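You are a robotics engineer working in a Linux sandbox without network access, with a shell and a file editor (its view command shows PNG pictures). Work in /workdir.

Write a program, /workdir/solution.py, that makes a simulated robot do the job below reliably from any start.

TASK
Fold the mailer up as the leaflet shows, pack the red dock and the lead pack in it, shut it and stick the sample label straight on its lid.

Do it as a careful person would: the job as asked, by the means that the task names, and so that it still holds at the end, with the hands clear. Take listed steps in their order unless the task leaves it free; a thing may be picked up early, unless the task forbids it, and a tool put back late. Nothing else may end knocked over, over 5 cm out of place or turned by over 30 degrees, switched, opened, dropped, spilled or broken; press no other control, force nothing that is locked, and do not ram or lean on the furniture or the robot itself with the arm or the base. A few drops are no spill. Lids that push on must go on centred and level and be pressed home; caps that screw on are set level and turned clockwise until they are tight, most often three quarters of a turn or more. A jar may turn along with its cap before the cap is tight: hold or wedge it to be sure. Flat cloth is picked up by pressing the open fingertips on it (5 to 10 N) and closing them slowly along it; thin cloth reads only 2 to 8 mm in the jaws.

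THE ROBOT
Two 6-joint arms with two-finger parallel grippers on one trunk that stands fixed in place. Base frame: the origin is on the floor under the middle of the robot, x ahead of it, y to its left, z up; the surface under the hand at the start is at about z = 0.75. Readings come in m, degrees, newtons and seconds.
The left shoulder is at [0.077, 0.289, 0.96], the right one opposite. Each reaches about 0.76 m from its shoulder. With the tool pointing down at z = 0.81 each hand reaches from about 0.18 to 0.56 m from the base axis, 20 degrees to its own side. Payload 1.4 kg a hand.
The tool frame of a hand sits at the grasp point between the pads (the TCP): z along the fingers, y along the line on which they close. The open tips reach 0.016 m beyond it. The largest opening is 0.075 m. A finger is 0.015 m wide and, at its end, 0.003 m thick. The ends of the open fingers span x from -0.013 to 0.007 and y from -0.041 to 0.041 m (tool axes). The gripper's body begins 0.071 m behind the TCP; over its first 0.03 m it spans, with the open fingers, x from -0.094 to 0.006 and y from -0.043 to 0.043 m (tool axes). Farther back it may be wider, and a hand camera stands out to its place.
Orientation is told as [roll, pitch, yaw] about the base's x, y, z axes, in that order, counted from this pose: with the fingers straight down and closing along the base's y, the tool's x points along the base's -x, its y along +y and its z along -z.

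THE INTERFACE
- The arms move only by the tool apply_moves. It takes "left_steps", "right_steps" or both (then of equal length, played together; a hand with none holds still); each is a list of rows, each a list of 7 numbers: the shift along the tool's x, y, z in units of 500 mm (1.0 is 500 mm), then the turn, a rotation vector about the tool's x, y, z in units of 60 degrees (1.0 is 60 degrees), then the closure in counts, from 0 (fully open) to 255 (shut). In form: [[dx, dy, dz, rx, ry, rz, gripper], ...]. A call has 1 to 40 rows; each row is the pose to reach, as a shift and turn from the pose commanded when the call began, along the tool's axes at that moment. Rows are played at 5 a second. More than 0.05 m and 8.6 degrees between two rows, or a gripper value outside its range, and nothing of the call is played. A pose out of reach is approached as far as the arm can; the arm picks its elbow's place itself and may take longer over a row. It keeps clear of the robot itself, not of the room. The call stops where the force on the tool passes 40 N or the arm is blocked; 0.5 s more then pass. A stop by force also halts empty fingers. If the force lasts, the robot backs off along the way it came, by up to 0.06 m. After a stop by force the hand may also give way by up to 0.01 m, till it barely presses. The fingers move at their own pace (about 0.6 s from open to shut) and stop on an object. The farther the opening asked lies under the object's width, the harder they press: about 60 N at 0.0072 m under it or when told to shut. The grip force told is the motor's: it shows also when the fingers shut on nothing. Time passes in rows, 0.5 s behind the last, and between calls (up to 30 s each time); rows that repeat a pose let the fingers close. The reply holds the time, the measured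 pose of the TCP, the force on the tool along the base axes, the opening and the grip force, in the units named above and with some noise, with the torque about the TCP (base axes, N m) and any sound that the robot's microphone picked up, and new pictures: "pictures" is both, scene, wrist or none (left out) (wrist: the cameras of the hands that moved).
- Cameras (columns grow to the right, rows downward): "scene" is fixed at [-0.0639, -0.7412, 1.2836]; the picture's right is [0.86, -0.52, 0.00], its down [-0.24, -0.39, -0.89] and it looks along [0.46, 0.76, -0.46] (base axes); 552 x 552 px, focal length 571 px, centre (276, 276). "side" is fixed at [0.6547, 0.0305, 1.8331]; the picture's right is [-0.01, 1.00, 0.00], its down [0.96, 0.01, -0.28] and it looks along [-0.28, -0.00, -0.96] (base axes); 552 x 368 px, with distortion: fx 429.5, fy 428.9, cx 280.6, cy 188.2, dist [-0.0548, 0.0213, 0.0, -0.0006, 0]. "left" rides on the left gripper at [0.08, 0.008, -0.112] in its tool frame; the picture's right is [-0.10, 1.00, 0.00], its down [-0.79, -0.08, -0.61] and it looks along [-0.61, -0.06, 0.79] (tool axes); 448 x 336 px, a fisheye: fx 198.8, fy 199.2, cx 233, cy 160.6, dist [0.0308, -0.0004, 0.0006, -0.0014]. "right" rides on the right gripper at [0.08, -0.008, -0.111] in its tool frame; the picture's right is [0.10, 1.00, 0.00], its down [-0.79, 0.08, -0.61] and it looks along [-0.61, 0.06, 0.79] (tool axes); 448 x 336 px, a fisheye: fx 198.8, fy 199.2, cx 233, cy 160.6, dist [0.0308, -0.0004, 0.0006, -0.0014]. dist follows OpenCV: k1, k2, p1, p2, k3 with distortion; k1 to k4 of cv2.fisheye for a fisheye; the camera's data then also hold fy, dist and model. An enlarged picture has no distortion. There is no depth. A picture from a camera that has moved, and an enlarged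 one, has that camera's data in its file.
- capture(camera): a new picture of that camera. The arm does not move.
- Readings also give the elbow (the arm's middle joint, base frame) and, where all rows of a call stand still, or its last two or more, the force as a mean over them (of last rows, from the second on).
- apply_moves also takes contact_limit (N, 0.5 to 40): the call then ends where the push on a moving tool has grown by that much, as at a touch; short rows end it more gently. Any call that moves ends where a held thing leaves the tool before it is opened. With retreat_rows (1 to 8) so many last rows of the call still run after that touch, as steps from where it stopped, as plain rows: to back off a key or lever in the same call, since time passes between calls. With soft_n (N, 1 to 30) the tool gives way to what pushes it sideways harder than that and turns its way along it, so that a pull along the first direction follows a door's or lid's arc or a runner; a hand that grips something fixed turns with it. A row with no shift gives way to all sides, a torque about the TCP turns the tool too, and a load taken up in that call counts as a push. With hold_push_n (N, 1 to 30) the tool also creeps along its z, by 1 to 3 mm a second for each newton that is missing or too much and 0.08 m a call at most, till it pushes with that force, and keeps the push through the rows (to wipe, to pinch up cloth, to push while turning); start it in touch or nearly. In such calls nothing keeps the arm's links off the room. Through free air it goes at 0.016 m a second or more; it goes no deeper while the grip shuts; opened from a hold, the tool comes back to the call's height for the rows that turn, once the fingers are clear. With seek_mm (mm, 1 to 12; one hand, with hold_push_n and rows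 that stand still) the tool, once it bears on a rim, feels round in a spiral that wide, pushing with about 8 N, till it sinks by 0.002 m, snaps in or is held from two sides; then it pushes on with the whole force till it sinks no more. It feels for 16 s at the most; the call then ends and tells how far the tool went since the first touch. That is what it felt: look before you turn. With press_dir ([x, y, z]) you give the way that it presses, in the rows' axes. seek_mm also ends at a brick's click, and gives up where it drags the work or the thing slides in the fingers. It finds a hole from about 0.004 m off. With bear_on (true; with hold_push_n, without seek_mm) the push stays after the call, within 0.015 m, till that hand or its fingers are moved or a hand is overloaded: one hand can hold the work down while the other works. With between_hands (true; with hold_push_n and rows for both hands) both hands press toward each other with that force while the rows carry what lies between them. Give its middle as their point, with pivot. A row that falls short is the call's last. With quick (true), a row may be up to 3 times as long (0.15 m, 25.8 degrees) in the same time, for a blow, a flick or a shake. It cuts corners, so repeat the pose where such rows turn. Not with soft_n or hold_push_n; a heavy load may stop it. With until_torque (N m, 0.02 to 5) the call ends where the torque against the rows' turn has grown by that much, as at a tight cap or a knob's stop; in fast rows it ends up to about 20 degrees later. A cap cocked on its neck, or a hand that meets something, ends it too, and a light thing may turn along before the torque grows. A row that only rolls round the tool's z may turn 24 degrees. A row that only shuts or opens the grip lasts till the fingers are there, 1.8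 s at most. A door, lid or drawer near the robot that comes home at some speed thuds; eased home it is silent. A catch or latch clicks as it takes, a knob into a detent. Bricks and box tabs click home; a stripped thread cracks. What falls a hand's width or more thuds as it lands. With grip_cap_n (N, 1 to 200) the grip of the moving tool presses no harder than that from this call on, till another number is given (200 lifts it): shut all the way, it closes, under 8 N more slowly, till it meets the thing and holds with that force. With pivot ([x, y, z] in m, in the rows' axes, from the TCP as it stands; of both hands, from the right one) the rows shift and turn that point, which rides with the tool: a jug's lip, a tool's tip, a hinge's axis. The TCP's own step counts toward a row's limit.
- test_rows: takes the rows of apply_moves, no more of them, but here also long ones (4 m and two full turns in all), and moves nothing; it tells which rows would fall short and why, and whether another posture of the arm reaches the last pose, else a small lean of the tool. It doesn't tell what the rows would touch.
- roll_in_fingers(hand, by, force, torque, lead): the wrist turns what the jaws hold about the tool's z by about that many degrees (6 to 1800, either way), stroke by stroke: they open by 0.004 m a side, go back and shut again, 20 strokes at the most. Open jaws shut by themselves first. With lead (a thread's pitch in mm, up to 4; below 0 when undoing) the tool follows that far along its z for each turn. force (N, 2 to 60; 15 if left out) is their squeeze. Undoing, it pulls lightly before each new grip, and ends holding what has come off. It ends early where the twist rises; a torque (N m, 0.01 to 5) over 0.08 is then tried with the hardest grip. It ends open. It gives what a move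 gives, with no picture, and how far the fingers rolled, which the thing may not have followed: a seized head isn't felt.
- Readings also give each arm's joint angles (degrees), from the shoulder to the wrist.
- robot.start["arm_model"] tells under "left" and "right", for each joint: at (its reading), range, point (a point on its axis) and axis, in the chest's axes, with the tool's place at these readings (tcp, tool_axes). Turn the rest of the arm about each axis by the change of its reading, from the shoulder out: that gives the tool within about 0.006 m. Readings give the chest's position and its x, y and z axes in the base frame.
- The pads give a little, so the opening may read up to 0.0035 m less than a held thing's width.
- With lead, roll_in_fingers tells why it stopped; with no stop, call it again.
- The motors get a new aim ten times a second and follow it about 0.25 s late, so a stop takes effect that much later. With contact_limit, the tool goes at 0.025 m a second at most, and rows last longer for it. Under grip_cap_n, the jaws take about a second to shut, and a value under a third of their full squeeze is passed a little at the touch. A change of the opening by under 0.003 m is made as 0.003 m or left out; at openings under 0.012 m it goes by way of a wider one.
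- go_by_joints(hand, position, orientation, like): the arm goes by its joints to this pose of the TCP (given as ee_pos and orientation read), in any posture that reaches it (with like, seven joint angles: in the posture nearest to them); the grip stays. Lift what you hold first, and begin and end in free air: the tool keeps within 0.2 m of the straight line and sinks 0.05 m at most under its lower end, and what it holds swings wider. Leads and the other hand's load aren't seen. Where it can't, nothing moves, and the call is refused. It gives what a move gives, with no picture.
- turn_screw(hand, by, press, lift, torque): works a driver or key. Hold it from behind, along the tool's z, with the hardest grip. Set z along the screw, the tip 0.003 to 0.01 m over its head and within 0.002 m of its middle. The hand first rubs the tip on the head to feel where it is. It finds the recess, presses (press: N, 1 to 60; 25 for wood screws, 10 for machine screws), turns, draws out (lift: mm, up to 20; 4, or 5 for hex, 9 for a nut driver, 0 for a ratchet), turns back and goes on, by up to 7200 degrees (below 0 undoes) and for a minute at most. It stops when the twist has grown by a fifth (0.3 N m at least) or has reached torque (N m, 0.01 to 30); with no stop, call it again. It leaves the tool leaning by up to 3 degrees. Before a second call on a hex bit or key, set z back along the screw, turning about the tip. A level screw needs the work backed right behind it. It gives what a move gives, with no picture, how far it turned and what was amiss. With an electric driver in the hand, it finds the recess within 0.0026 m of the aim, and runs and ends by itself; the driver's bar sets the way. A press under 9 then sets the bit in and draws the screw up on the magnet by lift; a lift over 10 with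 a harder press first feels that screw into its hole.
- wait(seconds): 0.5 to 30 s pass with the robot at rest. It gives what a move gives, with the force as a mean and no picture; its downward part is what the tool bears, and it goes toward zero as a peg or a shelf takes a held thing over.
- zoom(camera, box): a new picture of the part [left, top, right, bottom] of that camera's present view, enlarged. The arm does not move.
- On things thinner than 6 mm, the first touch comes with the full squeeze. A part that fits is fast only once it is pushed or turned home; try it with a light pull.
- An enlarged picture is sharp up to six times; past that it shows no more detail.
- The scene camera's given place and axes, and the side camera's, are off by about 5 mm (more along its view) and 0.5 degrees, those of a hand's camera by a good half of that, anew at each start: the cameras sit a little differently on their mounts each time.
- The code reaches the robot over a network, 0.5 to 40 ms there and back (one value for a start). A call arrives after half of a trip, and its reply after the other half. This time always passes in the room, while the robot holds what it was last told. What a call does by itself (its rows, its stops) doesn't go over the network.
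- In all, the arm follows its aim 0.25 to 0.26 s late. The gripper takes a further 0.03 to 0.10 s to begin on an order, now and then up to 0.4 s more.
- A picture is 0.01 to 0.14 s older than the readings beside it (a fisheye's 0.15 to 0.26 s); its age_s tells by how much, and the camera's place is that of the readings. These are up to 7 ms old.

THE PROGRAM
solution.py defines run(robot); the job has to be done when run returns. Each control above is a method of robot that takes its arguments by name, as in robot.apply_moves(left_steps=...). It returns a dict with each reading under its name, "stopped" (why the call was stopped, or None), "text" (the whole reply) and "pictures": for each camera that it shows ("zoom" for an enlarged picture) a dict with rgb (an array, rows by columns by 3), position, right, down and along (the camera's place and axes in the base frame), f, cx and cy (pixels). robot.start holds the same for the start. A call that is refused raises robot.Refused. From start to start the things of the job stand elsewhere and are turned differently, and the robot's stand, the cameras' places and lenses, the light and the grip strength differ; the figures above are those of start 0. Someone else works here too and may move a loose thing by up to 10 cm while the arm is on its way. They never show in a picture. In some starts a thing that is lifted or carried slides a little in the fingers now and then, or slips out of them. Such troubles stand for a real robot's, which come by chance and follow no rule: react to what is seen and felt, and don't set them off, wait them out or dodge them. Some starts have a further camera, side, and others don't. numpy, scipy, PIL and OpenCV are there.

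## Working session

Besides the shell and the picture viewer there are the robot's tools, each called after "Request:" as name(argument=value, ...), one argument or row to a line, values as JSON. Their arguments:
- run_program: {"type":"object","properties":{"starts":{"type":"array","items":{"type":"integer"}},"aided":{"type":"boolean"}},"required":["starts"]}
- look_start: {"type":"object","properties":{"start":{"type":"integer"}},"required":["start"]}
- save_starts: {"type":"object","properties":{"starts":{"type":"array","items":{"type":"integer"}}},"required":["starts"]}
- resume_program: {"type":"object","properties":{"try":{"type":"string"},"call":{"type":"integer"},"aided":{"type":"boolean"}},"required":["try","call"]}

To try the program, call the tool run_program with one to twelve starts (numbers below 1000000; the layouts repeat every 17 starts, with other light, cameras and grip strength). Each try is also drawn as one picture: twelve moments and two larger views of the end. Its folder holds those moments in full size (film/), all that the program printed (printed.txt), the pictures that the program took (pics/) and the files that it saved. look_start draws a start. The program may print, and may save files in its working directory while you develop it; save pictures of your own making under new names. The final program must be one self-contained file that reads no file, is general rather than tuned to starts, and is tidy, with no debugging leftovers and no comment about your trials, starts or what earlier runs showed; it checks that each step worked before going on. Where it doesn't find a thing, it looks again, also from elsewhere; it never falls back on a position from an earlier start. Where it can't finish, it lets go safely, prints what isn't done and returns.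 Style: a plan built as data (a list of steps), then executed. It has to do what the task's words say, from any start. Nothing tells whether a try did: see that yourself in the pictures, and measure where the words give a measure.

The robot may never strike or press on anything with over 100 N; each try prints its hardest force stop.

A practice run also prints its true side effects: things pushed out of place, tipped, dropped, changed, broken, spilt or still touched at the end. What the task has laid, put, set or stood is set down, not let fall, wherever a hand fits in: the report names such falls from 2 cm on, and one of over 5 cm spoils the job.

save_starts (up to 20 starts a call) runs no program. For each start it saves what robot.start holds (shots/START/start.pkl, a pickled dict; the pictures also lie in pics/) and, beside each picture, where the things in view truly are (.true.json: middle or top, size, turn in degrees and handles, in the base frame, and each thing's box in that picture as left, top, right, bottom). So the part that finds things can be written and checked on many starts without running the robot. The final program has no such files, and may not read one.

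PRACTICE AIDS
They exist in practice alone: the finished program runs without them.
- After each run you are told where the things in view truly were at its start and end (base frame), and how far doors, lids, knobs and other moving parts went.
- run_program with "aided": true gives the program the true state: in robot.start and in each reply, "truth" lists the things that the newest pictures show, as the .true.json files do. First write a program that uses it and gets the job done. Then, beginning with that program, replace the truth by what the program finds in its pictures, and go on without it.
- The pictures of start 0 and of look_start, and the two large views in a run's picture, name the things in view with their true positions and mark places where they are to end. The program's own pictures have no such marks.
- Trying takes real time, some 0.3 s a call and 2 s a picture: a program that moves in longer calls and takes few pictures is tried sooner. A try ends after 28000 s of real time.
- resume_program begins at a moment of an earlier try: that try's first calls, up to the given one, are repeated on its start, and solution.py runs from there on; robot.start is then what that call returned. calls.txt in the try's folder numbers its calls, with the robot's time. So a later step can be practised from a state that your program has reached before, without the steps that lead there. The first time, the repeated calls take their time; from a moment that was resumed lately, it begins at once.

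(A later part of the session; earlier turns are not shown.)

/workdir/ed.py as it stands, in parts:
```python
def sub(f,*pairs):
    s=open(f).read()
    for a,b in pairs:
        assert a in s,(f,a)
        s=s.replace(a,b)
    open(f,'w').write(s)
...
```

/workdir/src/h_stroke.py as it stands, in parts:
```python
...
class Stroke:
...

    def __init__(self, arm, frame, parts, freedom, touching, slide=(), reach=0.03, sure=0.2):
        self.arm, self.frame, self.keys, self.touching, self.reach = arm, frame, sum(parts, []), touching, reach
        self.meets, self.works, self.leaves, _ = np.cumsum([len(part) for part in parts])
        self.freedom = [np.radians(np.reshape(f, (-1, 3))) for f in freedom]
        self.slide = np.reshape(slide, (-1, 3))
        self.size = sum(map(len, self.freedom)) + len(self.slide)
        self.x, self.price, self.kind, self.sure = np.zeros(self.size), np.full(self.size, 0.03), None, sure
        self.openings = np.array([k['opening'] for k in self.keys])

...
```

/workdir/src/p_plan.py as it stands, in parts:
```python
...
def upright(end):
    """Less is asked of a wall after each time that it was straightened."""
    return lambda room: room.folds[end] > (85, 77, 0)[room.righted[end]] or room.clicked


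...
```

```bash
cd /workdir && cat src/i_fold.py
```

```text
# ---------------------------------------------------------------- folding
HOLD_N, SCOOP_GAP = 20.0, 0.05
ANY_WAY = np.diag([25.0, 25.0, 55.0])


def panel_pose(room, panel, folds=None):
    return panel_poses(np.eye(4), {**room.folds, **(folds or {})})[panel]


def sprung(folds, kept=0.5):
    """The folds once the hand has let go."""
    return {name: np.sign(a) * np.clip(abs(a) - 22, 0, kept * abs(a)) for name, a in folds.items()}


def at_ease(arm, frame, point, lean=0.45):
    """Axes, in that frame, of a hand that points down and away from its shoulder."""
    outward = unit((apply(frame, point) - CHAIN[arm.hand][0][0]) * [1, 1, 0]) @ frame[:3, :3]
    return pointing(lean * outward - EZ, -outward)


def bearing(stroke, arm, point, axes, force, freedom, slide=()):
    """One hand's shut fingertips press down on a point during the other one's stroke."""
    states, tips = [k['folds'] for k in stroke.keys], dict(point=point, axes=axes)
    parts = ([key(back=0.07, **tips), key(back=0.008, step=0.014, **dict(tips, point=point + 0.1 * point[2] * EZ))],
             [key(push=-1.5 * EZ, step=0.002, **tips), key(push=-force * EZ, **tips)],
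             [key(push=-force * EZ, folds=folds, **tips) for folds in states[stroke.works:stroke.leaves][::-2][:3]],
             [key(push=-1.5 * EZ, folds=states[-1], **tips), key(back=0.07, step=0.015, folds=states[-1], **dict(tips, point=point + 0.3 * point[2] * EZ))])
    return Stroke(arm, stroke.frame, parts, (freedom, ()), ('bench', *(name for name in NAMES if point[2] > 0.03 and arm.hand in name)), slide)


def holding(rig, centre=(0, 0), play=(12, 20), force=HOLD_N):
    """The other hand presses the flat card on the bench during a stroke; centre's y counts toward that hand."""
    def hold(stroke):
        arm = rig.other(stroke.arm)
        point = mm(centre[0], arm.s * centre[1], 1.6)
        return bearing(stroke, arm, point, at_ease(arm, rig.room.M, point), force, ANY_WAY, [mm(play[0], 0, 0), mm(0, play[1], 0)])
    return hold


def perform(rig, strokes, holds, dwell=0, finish=None):
    """One hand holds the mailer down while the other plays the best of the strokes."""
    stroke, hold = plan_pair(rig.room, strokes, holds)
    arm, tight = stroke.arm, max(stroke.tight, hold.tight)
    if make_room(rig, strokes, tight):
        return
    if tight > 0.9:
        why(stroke, rig.room, Sweep(hold.bodies())), why(hold, rig.room, Sweep(stroke.bodies()))  # DEV
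        raise NoRoom('there is no room for both hands')
    rig.room.worked, rig.room.carried = stroke.keys[-1]['folds'], 0
    rig.room.tried[stroke.kind] += stroke.kind is not None
    rig.clear_way(arm, hold.bodies())
    hold.come(rig)
    hold.meet(rig)
    try:
        stroke.begin(rig)
        if not stroke.work(rig):
            raise Trouble('the %s hand lost its way' % arm.hand)
        if dwell:
            rig.wait(dwell)
        if finish:
            finish(stroke, hold)
        stroke.leave(rig)
        rig.flush()
    except Trouble:
        if hold.arm.at_work and gap(hold.arm.pose, hold.poses()[hold.works - 1])[0] < 0.03:
            hold.play(rig, hold.works - 1, hold.works)
            rig.flush()
        draw_back(rig, arm)
        raise
    rig.room.folds.update(rig.room.worked)
    hold.leave(rig)


def draw_back(rig, arm):
    rig.move(arm, arm.goal, None if arm.load else min(arm.width + 0.016, OPEN))
    rig.rise(arm, 0.065)
    arm.at_work = False
    rig.flush()


def play_alone(rig, stroke, dwell=0):
    log('   plan', stroke.arm.hand, round(stroke.tight, 2), stroke.x.round(1))  # DEV
    rig.clear_way(rig.other(stroke.arm), stroke.bodies())
    stroke.begin(rig)
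    worked = {name: a for name, a in stroke.keys[-1]['folds'].items() if name != 'floor'}
    rig.room.worked = {**rig.room.worked, **worked}
    stroke.work(rig)
    if dwell:
        rig.wait(dwell)
    stroke.leave(rig)
    rig.room.folds.update(worked)


def perform_alone(rig, strokes, dwell=0):
    stroke = best_of(strokes, rig.room)
    if not make_room(rig, strokes, stroke.tight):
        play_alone(rig, stroke, dwell)
        rig.room.carried = 0


def scooping(arm, room, panel, edge, inward, moments, slide=()):
    """One pad meets a panel's edge and carries it up, with the other finger over the card.

    A moment gives the folds, how far the edge has climbed the pad, and the push along the card and across it."""
    along, foot, strokes = np.cross(EZ, inward), edge * [1, 1, 0], []
    start = apply(panel_pose(room, panel), foot)
    gained = np.clip(start[2], 0, 0.01)
    start, down = start - gained * EZ, (-2.0 if start[2] < 0.012 else 0.0) * EZ
    for s in (1, -1):
        axes = pointing(np.tan(np.radians(3.3)) * inward - EZ, s * along)
        pad, before, work = dict(axes=axes, opening=SCOOP_GAP, finger=-np.sign(axes[:, 1] @ inward), half=PAD), start - 0.008 * inward, []
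        for folds, climb, push, lift in moments:
            T = panel_pose(room, panel, folds)
            point, share = apply(T, foot) - max(climb / 1000, gained) * EZ, np.clip(2 * T[:3, 2] @ inward - 0.8, 0, 1)
            work.append(key(point, push=T[:3, :3] @ (push * inward + lift * EZ), folds=folds, share=share, ways=T[:3, 2],
                            step=np.interp(point[2], [0.016, 0.04], [0.002, 0.008]), **pad))
        after = dict(pad, point=apply(panel_pose(room, panel, sprung(folds)), foot) - 0.012 * inward, share=share, folds=sprung(folds))
        parts = ([key(before, back=0.045, **pad), key(before + 0.008 * EZ, step=0.012, **pad)],
                 [key(before, push=down, step=0.002, feel=[EZ] * bool(down.any()), **pad)]
                 + [key(start, push=min(push, moments[0][2]) * inward + down, step=0.003, **pad) for push in (3.5, 3.5, 4.5, 5.5)]
                 + [key(start, push=moments[0][2] * inward + down, feel=[EX, EY], **pad)],
                 work, [key(back=-0.004, **after), key(back=0.03, step=0.014, **after)])
        strokes.append(Stroke(arm, room.M, parts, ([15 * inward], [20 * inward, 12 * along, 8 * EZ]), ('bench', panel), slide, 0.04))
        strokes[-1].price[0], strokes[-1].kind = 0.03 + 0.3 * (gained < 0.003), (panel, *edge, s * (panel != 'front'))
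    return strokes


def arc(creases, rest, peak, lift):
    """The moments of a scoop about creases that bend together. A flat panel is only kinked: friction alone carries its edge."""
    if rest < 2.8:
        return [(dict.fromkeys(creases, a), 0, max(3.0 + 0.085 * lift * a, 6), lift * a / 20) for a in (6, 13, 20, 27)]
    angles = [a for a in (14, 25, 40, 56, 72, 90) if rest + 4 < a < peak - 6] + [peak]
    return [(dict.fromkeys(creases, a), np.interp(a, [45, 90], [0, 10]), np.interp(a, [25, 60], [1.2 + lift, 0]),
             lift * min(1, (a - rest) / 26)) for a in angles]


def kinked_wings(rig):
    """The arms on whose side the wing has a kink, else both."""
    return [arm for arm in rig.arms.values() if rig.room.folds['wing ' + arm.hand] > 2.8] or list(rig.arms.values())


def scoop_wing(rig, arms, peak=70):
    room = rig.room
    strokes = [stroke for arm in arms for wing in ['wing ' + arm.hand] for stroke in
               scooping(arm, room, wing, mm(174, arm.s * 128.1, 0), -arm.s * EY, arc([wing], room.folds[wing], peak, 1.7), [mm(3, 0, 0)])]
    perform(rig, strokes, holding(rig, (155, 15)))


def raise_front(rig, peak=90):
    """Where the front edge is out of reach, a wing is lifted first, as a handle to move the blank by."""
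    room = rig.room
    moments = arc(['front'], room.folds['front'], peak, 2.8)
    strokes = [stroke for arm in rig.arms.values()
               for stroke in scooping(arm, room, 'front', mm(-LID_X, arm.s * 36, 0), EX, moments, [mm(0, 8, 0)])]
    try:
        perform(rig, strokes, holding(rig, (12, 0)))
    except NoRoom:
        scoop_wing(rig, kinked_wings(rig))


def lift_wing(rig):
    """Lifts the wing on the side that has more room for raising the back wall."""
    room, choices = rig.room, []
    if room.wing_arm and not room.carried:
        return scoop_wing(rig, [rig.arms[room.wing_arm]])
    for arm in kinked_wings(rig):
        later = copy.copy(room)
        later.folds = {**room.folds, 'wing ' + arm.hand: 36}
        strokes = back_strokes(arm, later)
        M, lowest, staying = best_place(later, strokes, best_of(strokes, later).tight)
        better = lowest + 2 + 3 * room.carried < staying and room.carried < 2
        choices.append((lowest + 2 if better else staying, better, M, arm))
    _, better, M, arm = min(choices, key=lambda choice: choice[0])
    if better:
        carry(rig, M)
    else:
        room.wing_arm = arm.hand
        scoop_wing(rig, [arm])


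def kink_side(rig, side):
    room, s, creases = rig.room, SIDE[side], ['top ' + side, 'inner ' + side]
    moments = [(dict(zip(creases, folds)), 0, push, lift) for folds, push, lift in [((6, 6), 5.6, 0.6), ((13, 13), 5.6, 1.1), ((15, 24), 6.2, 1.4), ((14, 40), 5.5, 1.2)]]
    strokes = [stroke for x in (-24, 24) for stroke in
               scooping(rig.arms[side], room, creases[1], mm(x, s * 211.6, 0), -s * EY, moments, [mm(3, 0, 0)])]
    perform(rig, strokes, holding(rig, (0, 15), (5, 20)))


def pinching(arm, room, panel, point, inward, moments, turn, ending=None, first=None, opening=0.024):
    """The pads take a panel by its faces, from its edge, and lead it through the moments (folds, push, way).

    They meet it as if it had the first folds, and lead it on through the folds of the ending before they let go."""
    if ending is None:
        rest = sprung(moments[-1][0], 0.58)
        ending = [{name: (a + rest[name]) / 2 for name, a in moments[-1][0].items()}, rest]
    strokes, after, fingers = [], {panel: room.folds[panel], **ending[-1]}, rot(EZ, turn) @ inward
    for s in (1, -1):
        def at(state, **more):
            return key(point, pointing(fingers, s * np.cross(EZ, fingers)), half=NO_PUSH, toward=inward, moved=panel_pose(room, panel, state), **more)
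        parts = ([at(first, opening=opening, back=back) for back in (0.06, 0.0)],
                 [at(first, folds=first, feel=feel) for feel in ((), (), (), np.eye(3))],
                 [at(folds, folds=folds, push=push * way, ways=way) for folds, push, way in moments],
                 [at(folds, folds=folds) for folds in ending] + [at(after, folds=after, opening=0.024, back=back, step=0.01) for back in (0.0, 0.0, 0.06)])
        strokes.append(Stroke(arm, room.M, parts, ([12 * EZ], ()), (panel,), (), 0.06))
    return strokes


def back_strokes(arm, room, peak=151, lid=-97):
    angles = [a for a in (8, 25, 50, 75, 98, 120, 138) if room.folds['back'] + 4 < a < peak - 6] + [peak]
    moments = [({'back': a, 'lid': min(room.folds['lid'], np.interp(a, [20, peak], [0, lid]))}, np.interp(a, [0, 45], [0, 4.5]), rot(-EY, a) @ EZ)
               for a in angles]
    return pinching(arm, room, 'wing ' + arm.hand, mm(170, arm.s * 102, 0.8), -arm.s * EY, moments, 25 * arm.s)


def raise_back(rig):
    """A lifted wing is the handle that leads the lid, and with it the back wall."""
    arm = max(rig.arms.values(), key=lambda arm: rig.room.folds['wing ' + arm.hand])
    perform(rig, back_strokes(arm, rig.room), holding(rig, (-28, 20), (4, 20)), dwell=16)


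def on_face(room, panel, spot, folds):
    """The part of a key that puts the fingers against a panel's outer face."""
    T = panel_pose(room, panel, folds)
    return dict(point=apply(T, spot), toward=T[:3, 2], against=PANEL_SLABS[list(PANELS).index(panel)] @ inv(T))


def pressing(arm, room, panel, spot, peak, force, axes, slide=(), reach=0.07, freedom=1.0, lead=15, beside=()):
    """The shut fingers, turned like axes(angle), push a standing panel at spot(angle) round its crease, to the peak angle and back."""
    rest = room.folds[panel]
    after = {panel: max(rest, 0.58 * peak)}

    def at(angle, **more):
        return key(axes=axes(angle), share=np.clip((angle - rest) / (peak - rest), 0, 1), **on_face(room, panel, spot(angle), {panel: angle}), **more)
    work = []
    for angle in np.linspace(rest, peak, int((peak - rest) / 22) + 2)[1:]:
        way = panel_pose(room, panel, {panel: angle})[:3, 2]
        work.append(at(angle, folds={panel: angle}, push=force * np.interp(angle - rest, [0, 20, 100], [0, 0.5, 1]) * way, ways=way))
    clear = after[panel] - 22
    parts = ([at(rest - lead, back=0.07), at(rest - lead, back=0.035, step=0.014), at(rest - lead, step=0.01)], [], work,
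             [at(a, folds={panel: max(a, after[panel])}, step=0.01) for a in np.linspace(peak, clear, 4)[1:]]
             + [at(clear, folds=after, back=0.06, step=0.014)])
    return Stroke(arm, room.M, parts, (freedom * ANY_WAY, 0.5 * ANY_WAY), (panel, *beside), slide, reach)


def overfold_front(rig, peak=147):
    room = rig.room
    strokes = [pressing(arm, room, 'front', lambda angle: mm(np.interp(angle, [28, 42], [-111, -101]), arm.s * 38, 0), peak, 3.6,
                        lambda _: at_ease(arm, room.M, mm(-60, 0, 0), 0.6), [mm(0, 8, 0)]) for arm in rig.arms.values()]
    perform(rig, strokes, holding(rig, (32, 0), (4, 28), 14), dwell=15)


def fold_ear(rig, end, side, peak=152):
    """The ear is pushed low down and with the very tips, which leaves its wall standing."""
    room, s, arm, ear = rig.room, SIDE[side], rig.arms[side], end + ' ear ' + side
    strokes = []

    def spot(angle):
        raised = 31 * np.sin(np.radians(angle)) * np.cos(np.radians(room.folds['back']))
        return mm(max(74 - raised, 65) if end == 'back' else -66, s * np.interp(angle, [-20, 20], [118, 112]), 0)
    for swing in (-1, 0, 1):
        def axes(angle):
            fingers, toward = unit([0.2, -s * np.interp(angle, [20, 110], [0.9 if end == 'back' else 0.4, 0.3]), -1]), panel_pose(room, ear, {ear: angle})[:3, 2]
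            fingers += max(0, np.interp(angle, [0, 60], [0.1, 0.42]) - fingers @ toward) * toward
            return pointing(fingers, rot(EZ, swing * np.interp(angle, [30, 140], [20, 70])) @ -EX)
        strokes.append(pressing(arm, room, ear, spot, peak, 0.45, axes, reach=0.025, freedom=0.5, lead=11))
    perform(rig, strokes, holding(rig, (0, 30), (5, 15), 14), dwell=8)


def righting(arm, room, end):
    """Pressing an ear down on the floor stands its wall upright."""
    ear, spot, strokes = end + ' ear ' + arm.hand, mm(112 if end == 'back' else -112, arm.s * 95, 0.8), []
    for camera in (EY, -EY):
        def at(angle, **more):
            axes = pointing(at_ease(arm, room.M, spot * [0.3, 0.8, 0], 0.25)[:, 2], camera)
            return key(apply(panel_pose(room, ear, {end: angle}), spot), axes, half=NO_PUSH, folds={end: angle}, **more)
        parts = ([at(room.folds[end], back=0.045), at(room.folds[end], back=0.01)], [], [at(92, push=-4.5 * EZ, step=0.003)],
                 [at(85), at(85, back=0.045)])
        strokes.append(Stroke(arm, room.M, parts, ([12 * EX, 8 * EY, 20 * EZ], ()), (ear,)))
    return strokes


def right_wall(rig, end):
    rig.room.righted[end] += 1
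    perform_alone(rig, [stroke for arm in rig.arms.values() for stroke in righting(arm, rig.room, end)], dwell=8)


def tip_back(rig):
    """The fingers lie across the front wall's top edge and bring it down."""
    room, strokes = rig.room, []
    tilts = blend(room.folds['floor'], np.eye(4), [0, 0.3, 0.6, 0.9])
    for arm in rig.arms.values():
        for camera in (EX, -EX):
            def at(D, height, **more):
                edge = apply(panel_pose(room, 'front', {'floor': D}), mm(-LID_X, 45 * arm.s, 0))
                return key(edge + height * EZ, pointing([0.6, -0.55 * arm.s, -0.55], camera), back=-0.022, half=NO_PUSH, folds={'floor': D}, **more)
            parts = [at(tilts[0], 0.06), at(tilts[0], 0.035)], [], [at(D, 0.01) for D in tilts], [at(np.eye(4), 0.07)]
            strokes.append(Stroke(arm, room.M, parts, (np.diag([7, 7, 12]), ()), NAMES, reach=0.07))
    try:
        play_alone(rig, best_of(strokes, room))
    finally:
        del room.folds['floor']


def from_above(room, panel, spot, camera, lean, folds=None):
    """The part of a key that puts a standing panel between the pads, leaning in its plane."""
    T = panel_pose(room, panel, folds)
    along = unit(np.cross(EZ, T[:3, 2]))
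    along *= np.sign(along @ camera)
    return dict(point=apply(T, spot), axes=pointing(along * (along @ lean) - unit(EZ - T[2, 2] * T[:3, 2]), along), half=NO_PUSH, folds=folds)


def handles(rig):
    """The raised panels that a hand can move the mailer by."""
    return [(arm, panel, spot) for arm in rig.arms.values()
            for panel, spot, least in (('front', mm(-96, arm.s * 28, 0.8), 35), ('wing ' + arm.hand, mm(170, arm.s * 104, 0.8), 26))
            if not arm.load and rig.room.folds[panel] > least and rig.room.folds['lid' if panel == 'front' else 'back'] < 15]


def freeing(room):
    """The first move of a mailer whose edge may lie under the tray: straight away from it, or the tray would swing along."""
    rim = placed_edges(all_poses(room.M, room.folds), slice(None))[0]
    if 'tray' not in room.things or (apart := slab_distances(room.things['tray'][None], rim)[0]).min() > 0.006:
        return []
    return [shift(0.018 * unit((rim[apart.argmin()] - room.places['tray'][:3, 3]) * [1, 1, 0]) @ room.M[:3, :3])]


def carry(rig, M):
    """Slides the mailer to another place, or as far toward it as a hand reaches."""
    room = rig.room
    room.carried, room.righted, first = room.carried + 1, Counter(), freeing(room)
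    for share in (1, 0.6, 0.3):
        moves, strokes = [*first, *blend(first[0] if first else np.eye(4), inv(room.M) @ M, [share / 2, share])], []
        for arm, panel, spot in handles(rig):
            crease = PANELS[panel][2]
            for camera in (crease, -crease):
                pads = from_above(room, panel, spot, camera, at_ease(arm, room.M, spot, 0.3)[:, 2])
                there = dict(pads, moved=moves[-1], folds={'floor': moves[-1]})
                parts = ([key(opening=0.024, back=back, **pads) for back in (0.06, 0.0)], [key(**pads)] * 4,
                         [key(ways=[EX, EY], **dict(pads, moved=D, folds={'floor': D})) for D in moves],
                         [key(**there)] + [key(opening=0.024, back=back, step=0.01, **there) for back in (0.0, 0.0, 0.06)])
                strokes.append(Stroke(arm, room.M, parts, ([15 * panel_pose(room, panel)[:3, 2]], ()), (panel,), reach=0.04))
        if (stroke := best_of(strokes, room)).tight < 0.85:
            break
    play_alone(rig, stroke)
    room.M = room.M @ moves[-1]


def best_place(room, strokes, tight, also=(), leeway=1.0):
    """Where the mailer lies free and one of the strokes has room, and also one of each further list, near where both hands work at ease.

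    Gives that place, its cost, and the cost of staying so tight."""
    rim = placed_edges(all_poses(np.eye(4), room.folds), slice(None, None, 2))[0]
    fixtures, middle, scale = np.array([BODY['trunk'], *room.things.values()]), [0.375, 0, 0], leeway * np.array([0.04, 0.05, 8])
    here = (np.r_[room.M[:2, 3], yaw_of(room.M)] - middle) / scale

    def place(X):
        return flat_pose(*(middle + scale * X[..., :3]).T)

    def from_things(X):
        return slab_distances(fixtures, apply(place(X), rim[None])).min((0, 2))
    apart_here = from_things(here[None])[0]

    def cramped(stroke, X, choices):
        return 20 * stroke.tightness(choices, room, moves=place(X) @ inv(room.M)).max(0) ** 2

    def lying(X):
        on_way = [from_things(here + t * (X - here)) + max(0.022 - apart_here - 0.025 * t, 0) for t in (0.15, 0.3, 0.5, 0.75)]
        apart = np.min([from_things(X), *on_way], 0)
        from_edge = (room.free_bench(apply(place(X), rim[None])) + 0.3 * rim[:, 2]).min(1)
        lacking = np.maximum([(0.022 - apart) / 0.008, (0.01 - apart) / 0.002, (0.018 - from_edge) / 0.005], 0)
        further = sum(np.min([cramped(stroke, X, np.tile(stroke.x, (len(X), 1))) for stroke in group], 0) for group in also)
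        return (lacking ** 2).sum(0) + (X ** 2).sum(1) + further

    def improved(stroke, x):
        """Searches the place alone, the stroke's free turns alone, and then both."""
        for free, spread in ((np.arange(len(x)) < 3, 1.5), (np.arange(len(x)) >= 3, 0.9), (1, 0.4)):
            def cost(changes):
                X = x + free * changes
                return lying(X[:, :3]) + cramped(stroke, X, X[:, 3:]) + 10 * X[:, 3:] ** 2 @ stroke.price
            lowest, change = search(cost, len(x), count=18, rounds=3, spread=spread)
            x = x + free * change
        return lowest, stroke, x
    first = search(lying, 3, here / 2, count=20, rounds=4, spread=1.5)[1]
    found = [(0, stroke, np.r_[first, stroke.x / 2]) for stroke in strokes]
    for enough in (5, 8, 14, np.inf):
        found = sorted((improved(stroke, x) for _, stroke, x in found), key=lambda result: result[0])[:2]
        lowest, _, x = found[0]
        if lowest < enough:
            break
    log('   place', round(lowest, 1), round(lying(here[None])[0], 1), round(tight, 2), place(x)[:2, 3], round(yaw_of(place(x))))  # DEV
    return place(x), lowest, lying(here[None])[0] + 20 * tight ** 2


def make_room(rig, strokes, tight):
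    """Moves the mailer to where the strokes are less tight. False if it lies well enough, or as well as it can."""
    if tight < (0.9 if rig.room.placed else 0.6) or rig.room.carried >= 2 or not handles(rig):
        return False
    M, lowest, staying = best_place(rig.room, strokes, tight if tight > 0.9 else min(stroke.tight for stroke in strokes))
    if better := lowest < staying - 1.5 and max(np.divide(gap(M, rig.room.M), (0.012, 4))) > 1:
        carry(rig, M)
    return better


def side_folds(side, outer, rolled):
    top = max(12, rolled - 125)
    return {'outer ' + side: outer, 'top ' + side: top, 'inner ' + side: rolled - top}


# Lifting a side: the outer wall's angle, both upper creases', the hand's lean outward, the opening (mm), and the push inward and upward.
LIFTING = [(4, 60, 32, 0, 0.9, 1.6), (26, 56, 32, 0, 0.6, 1.2), (50, 54, 34, 30, 0.4, 0.8), (72, 54, 38, 64, 0.3, 0.2), (86, 60, 40, 64, 0.6, -0.8)]
# Rolling it in: both upper creases, the outer fingertip's height, the hand's lean outward and toward the robot, the opening, and the push.
ROLLING = [(73, 50, 32, 23, 58, 1.5, -1.6), (91, 49, 20, 24, 52, 1.8, -2), (112, 43, 10, 27, 46, 1.8, -2.2),
           (137, 30, 5, 31, 36, 1.6, -2.4), (157, 17, 0, 35, 26, 1.2, -2.4), (180, 16, 0, 36, 2, 1.2, -2)]
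PALM = mm(5, 0, -76)


def rolling(arm, room, side):
    """One finger gets under the kinked side flap and lifts it. The other one then keeps the outer wall up while the jaws roll the flap in.

    They squeeze the inner wall against the ears, where the slot is, and the palm presses the tab home."""
    s, inner = SIDE[side], 'inner ' + side
    outer, rolled, inward = room.folds['outer ' + side], room.folds['top ' + side] + room.folds[inner], -s * EY
    home = dict.fromkeys(side_folds(side, 90, 180), 90.0)

    def axes(outward, backward):
        return rot(-s * EX, outward) @ rot(-EY, backward) @ DOWN

    def lifting(a, b, outward, opening, push, lift):
        folds, r = side_folds(side, a, max(b, rolled + 22)), np.interp(rolled, [35, 60], [44, 32])
        return key(axes=axes(outward, 23), opening=opening / 1000, finger=-s, half=PAD, folds=folds, push=push * inward + lift * EZ,
                   ways=[inward, EZ], share=1 - a / 90, **on_face(room, inner, mm(0, s * (INNER_Y + r), 0), folds))

    def backing(a, b, height, outward, backward, opening, push, lift):
        folds, x = side_folds(side, a, b), np.interp(backward, [23, 38], [0, 18])
        return key(axes=axes(outward, backward), opening=opening / 1000, finger=s, half=PAD, folds=folds, push=push * inward + lift * EZ,
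                   ways=[inward, EZ][int(a > 86):], **on_face(room, 'outer ' + side, mm(x, s * (TOP_Y - 64 + height), 0), folds))

    def astride(y, z, opening, out=0.0, down=0.0, **more):
        push = np.r_[-out * inward - down * EZ, np.cross(axes(0, 38) @ PALM, -down * EZ)]
        return key(mm(18, s * y, z), axes(0, 38), opening, push, home, -s, NO_PUSH, **more)
    if outer > 30 and rolled > 60:
        behind = dict(backing(outer - 8, rolled, 48, 44, 23, 58, 0, 0), folds={})
        parts = [[dict(behind, back=0.06)], [dict(behind, back=0.01)],
                 [dict(backing(a, rolled, 50, 44, 23, 58, push, 0), ways=inward[None])
                  for a, push in ((56, 0.7), (70, 1.5), (82, 2), (88, 2.2), (88, 2.2)) if a > min(outer, 90) - 8]]
    else:
        edge = apply(panel_pose(room, inner), mm(0, s * 213, 0))
        low = dict(axes=axes(30, 23), point=edge - min(edge[2], max(0.019, edge[2] / 2)) * EZ, share=1)
        before, down = dict(low, point=low['point'] - 0.012 * inward), (-1.5 if edge[2] < 0.018 else 0.0) * EZ
        parts = [[key(back=0.06, **before), key(back=0.012, step=0.012, **before)],
                 [key(push=down, step=0.005, **before), key(push=down + inward, **dict(low, point=low['point'] + 0.018 * inward))],
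                 [lifting(*row) for row in LIFTING if row[0] > outer]]
    firm = np.interp(max(room.folds['front'], room.folds['back']), [79, 87], [0.3, 1])      # only upright walls stop the outer wall
    parts[2] += [backing(90, *row, firm * push, lift) for *row, push, lift in ROLLING]
    parts[2] += [astride(77, z, 0.002, out, down, step=0.002, squeeze=8) for z, out, down in [(15, 0, 0), (10, 0, 6), (9, 0, 16), (9, 0, 26)]]
    parts.append([astride(*row, step=0.012) for row in [(72, 14, 0.013), (66, 22, 0.026), (66, 90, 0.026)]])
    return Stroke(arm, room.M, parts, ((), [15 * EY, 3 * EX, 10 * EZ]), ('bench', 'front ear ' + side, 'back ear ' + side, *home), (), 0.11)


def gripping_front(rig, force=14):
    """The other hand takes the front wall from above and bears down on it during a stroke."""
    def hold(stroke):
        room, arm, holds, states = rig.room, rig.other(stroke.arm), [], [k['folds'] for k in stroke.keys]
        for camera in (EY, -EY):
            def at(folds=None, **more):
                return key(**from_above(room, 'front', mm(-94, arm.s * 36, 0.8), camera, -0.5 * arm.s * EY, folds), **more)
            parts = ([at(opening=0.024, back=back) for back in (0.04, 0.0)], [at()] * 4 + [at(push=-force * EZ)],
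                     [at(folds, push=-force * EZ) for folds in states[stroke.works:stroke.leaves][::-4]],
                     [at(states[-1])] + [at(states[-1], opening=0.024, back=back, step=0.01) for back in (0.0, 0.0, 0.04)])
            holds.append(Stroke(arm, room.M, parts, ([12 * panel_pose(room, 'front')[:3, 2]], ()), ('front',), [mm(0, 6, 0)], 0.04))
        return best_of(holds, room, Sweep(stroke.bodies()))
    return hold


def roll_side(rig, side):
    """The palm presses again and again till the tab clicks. While no side holds them, the other hand stands the back and the front wall up for it."""
    room, clicks = rig.room, rig.clicks
    if side in rolled_in(room.folds) and room.tried['roll in the %s wall' % side] > 1:
        return room.clicked.add(side)

    def press_again(stroke):
        stroke.play(rig, stroke.leaves - 4, stroke.leaves)
        rig.wait(2)
        log('    again any', ang(rig, *room.worked), ang(rig, *WATCH))  # DEV

    def press_home(stroke, hold):
        room.folds.update(room.worked)
        for end in 2 * sorted(('back', 'front'), key=room.folds.get):
            if rig.clicks == clicks and room.clicked:
                press_again(stroke)
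            elif rig.clicks == clicks:
                prop = best_of(righting(hold.arm, room, end), room, Sweep(stroke.bodies()[:, stroke.leaves - 4:stroke.leaves]))
                stroke.play(rig, stroke.leaves - 2, stroke.leaves - 1)
                hold.leave(rig)
                prop.begin(rig)
                stroke.play(rig, stroke.leaves - 3, stroke.leaves - 2)
                prop.work(rig)
                press_again(stroke)
                prop.leave(rig)
    try:
        perform(rig, [rolling(rig.arms[side], room, side)], gripping_front(rig) if room.clicked else holding(rig, (-5, 38), (12, 10), 16), 1, press_home)
    finally:
        rig.squeeze = FULL_SQUEEZE
        if rig.clicks > clicks:
            room.clicked.add(side)
            room.folds.update({'front ear ' + side: 90.0, 'back ear ' + side: 90.0, 'front': 89.0, 'back': 89.0})
        elif 'outer ' + side in room.worked:
            room.folds.update(zip(room.worked, (50, 30, 72)))
            room.righted.clear()
```

```bash
cd /workdir && cat ed.py dr.sh mk.sh sum.sh exp/k1.py; ls runs | tail -30
```

```text
def sub(f,*pairs):
    s=open(f).read()
    for a,b in pairs:
        assert a in s,(f,a)
        s=s.replace(a,b)
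    open(f,'w').write(s)
def block(f,first,nxt,new):
    s=open(f).read();a=s.index(first);b=s.index(nxt,a+1) if nxt else len(s)
    open(f,'w').write(s[:a]+new+s[b:])
#!/bin/bash
# dr.sh exp ck : build and dry-run
./mk.sh $1 $2; rm -f /tmp/dry/log.txt; python3 dry.py $2; grep -v '^     \|offset' /tmp/dry/log.txt | tail -${3:-12} | cut -c1-150
#!/bin/bash
# ./mk.sh exp/x.py [RUN@call] : library + dev helpers + experiment
cd /workdir; cat src/[a-x]_*.py exp/dev.py $1 > solution.py; echo "RESUME='$2'" >> solution.py; python3 -m py_compile solution.py
#!/bin/bash
# sum.sh RUNPREFIX [n] : short form of the logs
for d in /workdir/runs/$1*; do echo "--- ${d##*/}"; grep -v '^    \|^   plan\|^   near\|^   place\|^  File\|^  key\|^why\|stops so far\|^fixed' $d/log.txt | python3 -c "
import sys,re
s='';old={}
for l in sys.stdin:
    l=l.rstrip()
    if l.startswith('##'): s=l[3:].replace('the ','');continue
    if l.startswith('=='):
        out=[]
        for w in l.split()[1:]:
            m=re.match(r'(\w+)=(-?\d+)(\(.*\))?',w)
            if m:
                v=int(m[2])
                if abs(v-old.get(m[1],0))<3 and (not m[3] or '?' in m[3]): continue
                old[m[1]]=v
            out.append(w)
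        print(s,*out)
    elif l: print(l)
" | tail -${2:-40} | cut -c1-170; done
def main(robot):
    rig=restore(robot,RESUME)[0] if RESUME else Rig(Counted(robot))
    WATCH[:]=['front','back','wing left','wing right'];TMAX[0]=1800;FILM[:]=['scene'];FILMED[:]=['shut','roll in the right']
    execute(rig,PLAN)
    clear_hands(rig);rig.wait(5);log('END',tstr(rig.reply),[(t['name'],t['centre'],t['yaw']) for t in rig.reply.get('truth',[]) if 'label' in t['name']])
098_start100
098_start102
098_start103
098_start104
098_start92
098_start93
098_start94
098_start95
098_start96
098_start97
098_start98
098_start99
099_start92
100_start105
100_start106
100_start107
100_start108
100_start109
100_start110
100_start112
100_start113
100_start114
100_start117
100_start120
100_start121
101_start117
102_start117
103_start110
104_start110
105_start110
```

```bash
cd /workdir && PYTHONPATH=. python3 - <<'E'
from ed import *
sub('src/p_plan.py',("(85, 77, 0)[room.righted[end]]","85 - 8 * room.righted[end] ** 2"))
sub('src/h_stroke.py',("sure=0.2)","sure=0.12)"))
E
grep -n "sure" src/*.py | cut -c1-170; grep -n "@" runs/100_start105/log.txt | grep '==' | head -20 | cut -c1-100
```

```text
src/f_rig.py:24:        """The command has become the measured pose."""
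src/f_rig.py:78:        closure = np.clip(255 * (1 - commands[:, 6] / OPEN), 0, 255)
src/f_rig.py:79:        return np.c_[D[:, :3, 3] / 0.5, np.degrees(log_rot(D[:, :3, :3])) / 60, closure].tolist()
src/g_track.py:140:def fit_edges(clues, M, folds, free, unsure=(), reaches=(7, 5, 3, 2), anchor=0.02):
src/g_track.py:141:    """Fits the mailer's place, the free folds and each camera to the edges seen, leaving out the unsure panels.
src/g_track.py:145:    chosen = np.nonzero(~CARRIED[[NAMES.index(name) for name in unsure]].any(0)[EDGE_PANEL])[0]
src/g_track.py:205:    """The mailer's place and folds, and how sure they are. folds holds what is expected of the panels that were worked on."""
src/g_track.py:255:    for spread, free, unsure in ((1.5, bent, worked), (4, loose, bent), (7, loose, loose)):
src/g_track.py:256:        yield track(copy.deepcopy(clues), room.M, {**room.folds, **dict.fromkeys(locked, 90.0)}, free, unsure, spread)
src/g_track.py:286:            M, folds, sure = max(results, key=lambda result: result[2])
src/g_track.py:287:            if sure > max(0.5 - 0.025 * len(results), 0.33):
src/g_track.py:290:                report(rig, sure, len(results))  # DEV
src/g_track.py:292:        if room.folds['back'] > 45 and (tipped := tipped_reading(room, clues))[2] > max(sure + 0.1, 0.35):
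src/g_track.py:305:    sure = fit_edges([clue], room.M, room.folds, [], reaches=(12, 8, 5, 3, 2), anchor=1e-5)[2]
src/g_track.py:307:    log('   near', round(sure, 2), ((error @ arm.pose - arm.pose)[:3, 3] @ room.M[:3, :3] * 1e3).round(1), np.degrees(log_rot(error[:3, :3])).round(1))
src/g_track.py:308:    if sure < least:
src/h_stroke.py:32:    sure is how well the hand's own picture must show the mailer where it is expected.
src/h_stroke.py:35:    def __init__(self, arm, frame, parts, freedom, touching, slide=(), reach=0.03, sure=0.12):
src/h_stroke.py:41:        self.x, self.price, self.kind, self.sure = np.zeros(self.size), np.full(self.size, 0.03), None, sure
src/h_stroke.py:76:        self.frame = inv(hand_error(rig, self.arm, self.sure)) @ self.frame
src/k_pack.py:65:    return Stroke(arm, T, parts, ([1 * EX], ()), ('bench',), sure=0.5)
src/l_label.py:74:    return Stroke(arm, room.M @ LABEL_SEAT, parts, ([8 * EY], ()), ('lid',), sure=0.33)
src/l_label.py:162:    return Stroke(arm, room.M, parts, (0.4 * ANY_WAY, ()), ('lid', 'tuck', 'front', 'back', 'wing left', 'wing right'), sure=0.33)
19:== @59 t88 q0.62/1 front=10 FEL=2 M 381 49 -4
31:== @76 t116 q0.62/1 front=45 FEL=2 M 380 49 -4
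40:== @92 t155 q0.59/1 front=84 M 381 49 -4
54:== @111 t182 q0.58/1 front=84 WL=15 M 381 50 -4
65:== @127 t207 q0.59/1 front=84 WL=42 M 381 48 -4
80:== @149 t260 q0.71/1 back=80 BEL=-13 BER=-13 front=85 lid=-50(-94?) WL=43 M 379 50 -4
92:== @167 t294 q0.69/1 back=71 BEL=88 BER=-13 front=85 lid=-50(-94?) WL=43(41?) M 380 50 -4
105:== @186 t331 q0.70/1 back=67 BEL=87 BER=90 front=84 lid=-50 WL=42 M 382 49 -4
116:== @203 t363 q0.73/1 back=67 BEL=87 BER=92 front=77 FEL=88 lid=-51 WL=42 M 382 48 -4
127:== @221 t395 q0.77/1 back=67 BEL=86 BER=92 front=74 FEL=88 FER=91 lid=-51 WL=42 M 381 47 -4
139:== @238 t421 q0.78/1 back=67 BEL=86 BER=92 front=74 FEL=87 FER=91 IL=4 lid=-51 WL=42 M 382 48 -4
151:== @255 t447 q0.78/1 back=67 BEL=87 BER=92 front=74 FEL=88 FER=90 IL=22 lid=-51 TL=3 WL=42 M 381
156:== @265 t472 q0.76/1 back=67 BEL=87 BER=91 front=85(92?) FEL=88 FER=90 IL=19 lid=-51 TL=5(1) WL=
161:== @275 t497 q0.75/1 back=80(87?) BEL=87 BER=91 front=85 FEL=88 FER=90 IL=18(21) lid=-52 TL=6(1)
169:== @287 t524 q0.74/1 back=80 BEL=87 BER=91 front=85 FEL=88 FER=90 IL=16(21) lid=-52 TL=7(1) WL=4
197:== @334 t595 q0.58/1 back=75(72?) BEL=90 BER=90 front=69 FEL=90 FER=85(90) IL=90(59) lid=-54 OL=
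202:== @346 t620 q0.68/1 back=73 BEL=88 BER=90 front=71 FEL=89 FER=90 IL=88(59) lid=-51 OL=59(53) TL
207:== @358 t647 q0.68/1 back=72 BEL=87 BER=90 front=71 FEL=88 FER=90 IL=87(64) lid=-51 OL=65(70) TL
220:== @378 t675 q0.71/1 back=70 BEL=87 BER=90 front=70 FEL=89 FER=90 IL=52(70) lid=-52 OL=72 TL=32(
225:== @390 t701 q0.74/1 back=69 BEL=88 BER=90 front=84(92?) FEL=90 FER=90 IL=50(70) lid=-51 OL=71 T
```

```bash
cd /workdir && cat dry.py; cat exp/dev.py | head -120
```

```text
"""dry.py RUN/ck.pkl : runs solution.py on an ideal fake robot (reach check only)"""
import sys,pickle,io,contextlib,traceback,os
import numpy as np
G={'__name__':'sol'};exec(compile(open('/workdir/solution.py').read(),'solution.py','exec'),G)
globals().update({k:G[k] for k in('fk','ik','pose','rv','Rotation','DOWN','FRICTION','BACKLASH')})
n,arms,fixed,extra,*_=G['load_state'](sys.argv[1])
S=pickle.load(open('/workdir/shots/9/start.pkl','rb'))
class Fake:
    class Refused(Exception): pass
    def __init__(s):
        s.q={h:a['q'].copy() for h,a in arms.items()};s.t=0;s.w={h:a['width'] for h,a in arms.items()};s.start=s.reply()
    def reply(s):
        r={'text':'heard: click' if RIG and any(len(a.push)>3 and a.push[2]<-20 and a.push[3:].any() for a in RIG[0].arms.values()) else '','stopped':None,'t':s.t,'truth':[],'pictures':dict(S['pictures'],zoom=S['pictures']['scene'])}
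        for h,q in s.q.items():
            T=fk(h,q)@G['inv'](G['TIP']);r[h+'_ee_pos']=T[:3,3];r[h+'_orientation']=Rotation.from_matrix(T[:3,:3]@DOWN).as_euler('xyz',degrees=True)
            r[h+'_joint angles']=np.insert(np.degrees(q),2,0);r[h+'_gripper_width']=s.w[h];r[h+'_contact_force']=r[h+'_mean force']=r[h+'_torque']=[0,0,0];r[h+'_gripper_force']=0
        return r
    def apply_moves(s,**k):
        for h in s.q:
            if h+'_steps' in k:
                rows=np.array(k[h+'_steps']);assert len(rows)<=40
                Ds=[np.eye(4)]+[pose(rv(np.radians(60*r[3:6])),0.5*r[:3]) for r in rows]
                for A,B in zip(Ds,Ds[1:]):
                    d,a=G['gap'](A,B)
                    if d>0.05 or a>8.6: print('ROW TOO LONG',h,d,a)
                s.w[h]=0.075*(1-rows[-1,6]/255);n=len(rows)
                s.q[h]=RIG[0].arms[h].aim.copy()
        s.t+=0.5+0.2*n
        return s.reply()
    def __getattr__(s,k): return lambda **kw:s.reply()
RIG=[];_i=G['Rig'].__init__
def init(self,*a): _i(self,*a);RIG[:]=[self]
G['Rig'].__init__=init;G['hand_error']=lambda *a:np.eye(4)
def _look(rig): G['watch'](rig);rig.room.worked={};rig.room.folds['lid']+=45*(rig.room.folds['lid']==45);G['report'](rig)
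G['PLAN'][:]=[s._replace(check=_look) if s.check is G['look'] else s for s in G['PLAN']];G['look']=_look;G['survey']=lambda rig:0
G['close_up']=lambda rig,*a:[]
G['fit_label']=lambda c,T,s:T
G['find_thing']=lambda c,name:RIG[0].room.places.get(name)
G['check_load']=lambda *a:0;G['PLAN'][:]=[s._replace(check=_look) if s.check is G['look_at_lid'] else s for s in G['PLAN']]
os.makedirs('/tmp/dry',exist_ok=True);os.chdir('/tmp/dry')
f=Fake();out=io.StringIO()
try:
    with contextlib.redirect_stdout(out): G['run'](f)
    print('dry ok, t=%.0f'%f.t, out.getvalue()[-int(sys.argv[2]):] if len(sys.argv)>2 else '')
except Exception: print(out.getvalue()[-300:]);print(''.join(traceback.format_exc().splitlines(True)[3:])[-700:])
for l in out.getvalue().splitlines():
    if 'TOO LONG' in l or 'CLASH' in l: print(l)
import pickle, os
np.set_printoptions(precision=3, suppress=True, linewidth=170)
def wrap(degrees, period=360): return (degrees + period / 2) % period - period / 2
def save(name,img): cv2.imwrite(name+'.png',np.ascontiguousarray(img[...,::-1]))
def fzoom(rig,cn,p,rad,name=None):
    V=rig.fixed[cn]
    u,v=V.project(p);k=V.f[0]*rad/np.linalg.norm(p-V.T[:3,3]);a=V.size[0]/V.size[1]
    r=rig.call('zoom',camera=cn,box=[int(max(0,u-k*a)),int(max(0,v-k)),int(min(V.size[0],u+k*a)),int(min(V.size[1],v+k))])
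    if name: save(name,r['pictures']['zoom']['rgb'])
    return r
SHORT={'front wall':'front','back wall':'back','lid':'lid','tuck flap':'tuck'}
for _s in SIDE:
    SHORT.update({_s+' front ear':'front ear '+_s,_s+' back ear':'back ear '+_s,_s+' lid wing':'wing '+_s,_s+' outer wall':'outer '+_s,_s+' wall top':'top '+_s,_s+' inner wall':'inner '+_s})
def tfolds(r):
    return {SHORT.get(t['name'][7:],t['name']):t['now'] for t in r.get('truth',[]) if 'now' in t and t['name'].startswith('mailer')}
def tM(r):
    for t in r.get('truth',[]):
        if t['name']=='mailer': return t['centre'],t['yaw']+90,t['tilt']
def abbr(k): return ''.join(w[0] for w in k.split()).upper() if ' ' in k else k
def tstr(r): return ' '.join('%s=%.0f'%(abbr(k),v) for k,v in sorted(tfolds(r).items()) if abs(v)>0.7)+' M=%s'%(tM(r),)
SEEN={};LASTM=[None];FRESH=[{}]
class Counted:
    def __init__(s,robot,n=0): s.robot=robot;s.n=n;s.last='';s.start=robot.start;s.Refused=robot.Refused
    def __getattr__(s,k):
        f=getattr(s.robot,k)
        def g(**kw):
            s.n+=1;s.last=k;r=f(**kw);SEEN.update(tfolds(r));FRESH[0]={**({} if k=='apply_moves' else FRESH[0]),**tfolds(r)};LASTM[0]=true_M(r) if true_M(r) is not None else LASTM[0]
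            return r
        return g
def state_of(rig,extra={}):
    rest={k:v for k,v in rig.__dict__.items() if k not in('robot','reply','arms','left','right','room','fixed')}
    fixed={k:{n:x for n,x in v.__dict__.items() if n not in('rgb','smooth')} for k,v in getattr(rig,'fixed',{}).items()}
    return pickle.dumps((rig.robot.n,{h:a.__dict__ for h,a in rig.arms.items()},fixed,extra,rig.room.__dict__,rest))
AUTO={};_call=Rig.call
def _logged(rig,name,**kw):
    r=_call(rig,name,**kw)
    if 'left_ee_pos' in r: AUTO[rig.robot.n]=state_of(rig)
    return r
Rig.call=_logged
def checkpoint(rig,name,**extra):
    rig.flush()
    if rig.robot.last not in('apply_moves','wait'): rig.wait(0.5)
    open('ck_%s.pkl'%name,'wb').write(state_of(rig,extra))
    log('CK',name,'call',rig.robot.n)
def load_state(path):
    if '@' in path: d,n=path.split('@');return pickle.loads(pickle.load(open('/workdir/runs/%s/auto.pkl'%d,'rb'))[int(n)])
    return pickle.load(open('/workdir/runs/'+path,'rb'))
def restore(robot,path):
    if ',' in path: path=min(path.split(','),key=lambda p:sum(norm(a['told'][:3,3]-robot.start[h+'_ee_pos']) for h,a in load_state(p)[1].items()))
    n,arms,fixed,extra,room,rest=load_state(path)
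    rig=Rig(Counted(robot,n));rig.room.__dict__.update(room);rig.__dict__.update(rest)
    rig.room.packed=set(rig.room.packed);rig.room.placed=rig.room.placed if isinstance(rig.room.placed,set) else set()
    for h in arms: rig.arms[h].__dict__.update(arms[h])
    rig.fixed={}
    for k,d in fixed.items(): v=View.__new__(View);v.__dict__=d;rig.fixed[k]=v
    return rig,extra
def true_M(r):
    T={t['name']:t for t in r.get('truth',[])}
    if 'mailer' not in T: return None
    c=T['mailer']['centre'];yaws=[T['mailer']['yaw']+90]
    for n,o in(('front wall',90),('back wall',-90),('left outer wall',0),('right outer wall',180)):
        if 'mailer '+n in T: a=T['mailer '+n]['axis'];yaws.append(yaws[0]+wrap(np.degrees(np.arctan2(a[1],a[0]))-o-yaws[0]))
    return flat_pose(c[0],c[1],np.mean(yaws))
def true_look(rig,expect={}):
    """aided stand-in for the cameras"""
    rig.flush();r=rig.reply if SEEN else rig.call('capture',camera='scene')
    if not r.get('truth'): rig.room.folds.update(expect);return
    f=SEEN;M=LASTM[0]
    rig.room.folds.update({**{k:0 for k in PANELS if k!="floor"},**rig.room.folds,**f})
    if M is not None:
        if not hasattr(rig,'tfix'): rig.tfix=inv(M)@rig.room.M;rig.tworld=rig.room.M@inv(M)
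        rig.room.M=rig.tworld@M
    log('== @%d t%.0f'%(rig.robot.n,rig.reply['t']),' '.join('%s=%.0f'%(abbr(k),v) for k,v in sorted(rig.room.folds.items()) if abs(v)>1.5),'M',(rig.room.M[:2,3]*1e3).round(),round(float(yaw_of(rig.room.M)),1))
def hand_pose(p,fingers,camera):
    z=unit(fingers);x=unit(np.asarray(camera,float)-z*(z@np.asarray(camera,float)))
    return pose(np.array([x,np.cross(z,x),z]).T,mm(*p))
def at(T,p): return pose(T[:3,:3],mm(*p))
def rel(M,a): return ((inv(M)@a.pose)[:3,3]*1e3).round(1)
WATCH=[]
def layout(i):
    import json,glob
    return {t['name']:t for f in glob.glob('/workdir/shots/%d/pics/*.true.json'%i) for t in json.load(open(f))['things']}
def true_things(rig):
    if "feeder" in rig.room.things: return
    """dev: obstacles of a start from the saved truth"""
    L=[layout(i) for i in range(17)]
    T=min(L,key=lambda T:norm(rig.room.M[:2,3]-T['mailer']['centre'][:2])+0.002*abs(yaw_of(rig.room.M)-T['mailer']['yaw']-90) if 'mailer' in T else 9)
    for n,m in(('red dock','dock'),('lead pack','pack'),('sample tray','tray'),('sample label','label')):
        if n in T: t=T[n];rig.room.things[m]=block(getattr(rig,'tworld',np.eye(4))@flat_pose(*t['centre'][:2],t['yaw']),*t['size'][:2],0,t['foot_top_z'][1]-TABLE_Z)
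    t=T['sample label'];y=wrap(t['yaw']+90-yaw_of(rig.room.M),180)+yaw_of(rig.room.M)
    rig.room.things['feeder']=block(getattr(rig,'tworld',np.eye(4))@flat_pose(*t['centre'][:2],y)@shift(mm(40,0,0)),0.115,0.105,0,0.075)
def home(rig):
    for a in rig.arms.values():
        if gap(a.goal,home_pose(a))[0]>0.01: rig.travel(a,home_pose(a))
def ang(rig,*names): f=SEEN;return '/'.join('%.0f'%f.get(n,-99) for n in names)
def why(st,room,others=None):
    """dev: tightness per key and kind"""
    arm=st.arm;log('why',arm.hand,st.x.round(1))
    for n,(k,T,push) in enumerate(zip(st.keys,st.poses(st.x[None]),st.pushes)):
        q=ik(arm.hand,T);b=arm_balls(arm.hand,q,k['opening']);led=q-arm.offset+give(arm.hand,q,push)
        tc=st.touching if st.meets<=n<len(st.keys)-1 else ();c=room.crowding(b,k['folds'],tc,st.reach)[0];w=''
        if c>0.4:
            bb=np.repeat(b,len(RADII),0);bb[~np.eye(len(RADII),dtype=bool)]=[0.4,0,2];cc=room.crowding(bb,k['folds'],tc,st.reach);j=cc.argmax();w='ball%d@%s'%(j,(apply(inv(room.M),b[0,j])*1e3).round())
        s=max(strain(q-arm.offset)[0],strain(led)[0]);o=others.crowding(b)[0] if others else 0
        if max(c,s,o)>0.4: log('  key',n,'room %.1f %s strain %.1f %s other %.1f'%(c,w,s,np.degrees(q[0]).round() if s>0.4 else '',o))
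def log(*a):
    with open('log.txt','a') as f: print(*a,file=f)
def _one_thread():
    import ctypes
    cv2.setNumThreads(1)
        for f in('scipy_openblas_set_num_threads64_','scipy_openblas_set_num_threads','openblas_set_num_threads64_','openblas_set_num_threads'):
            if hasattr(ctypes.CDLL(l),f): getattr(ctypes.CDLL(l),f)(1)
_one_thread()
def run(robot):
    import traceback
    try: main(robot)
    except Exception: log(''.join(l for l in traceback.format_exc().splitlines(True) if not l.strip().startswith(('~','^')))[-500:])
    pickle.dump(AUTO,open('auto.pkl','wb'))
STEP=['']
```

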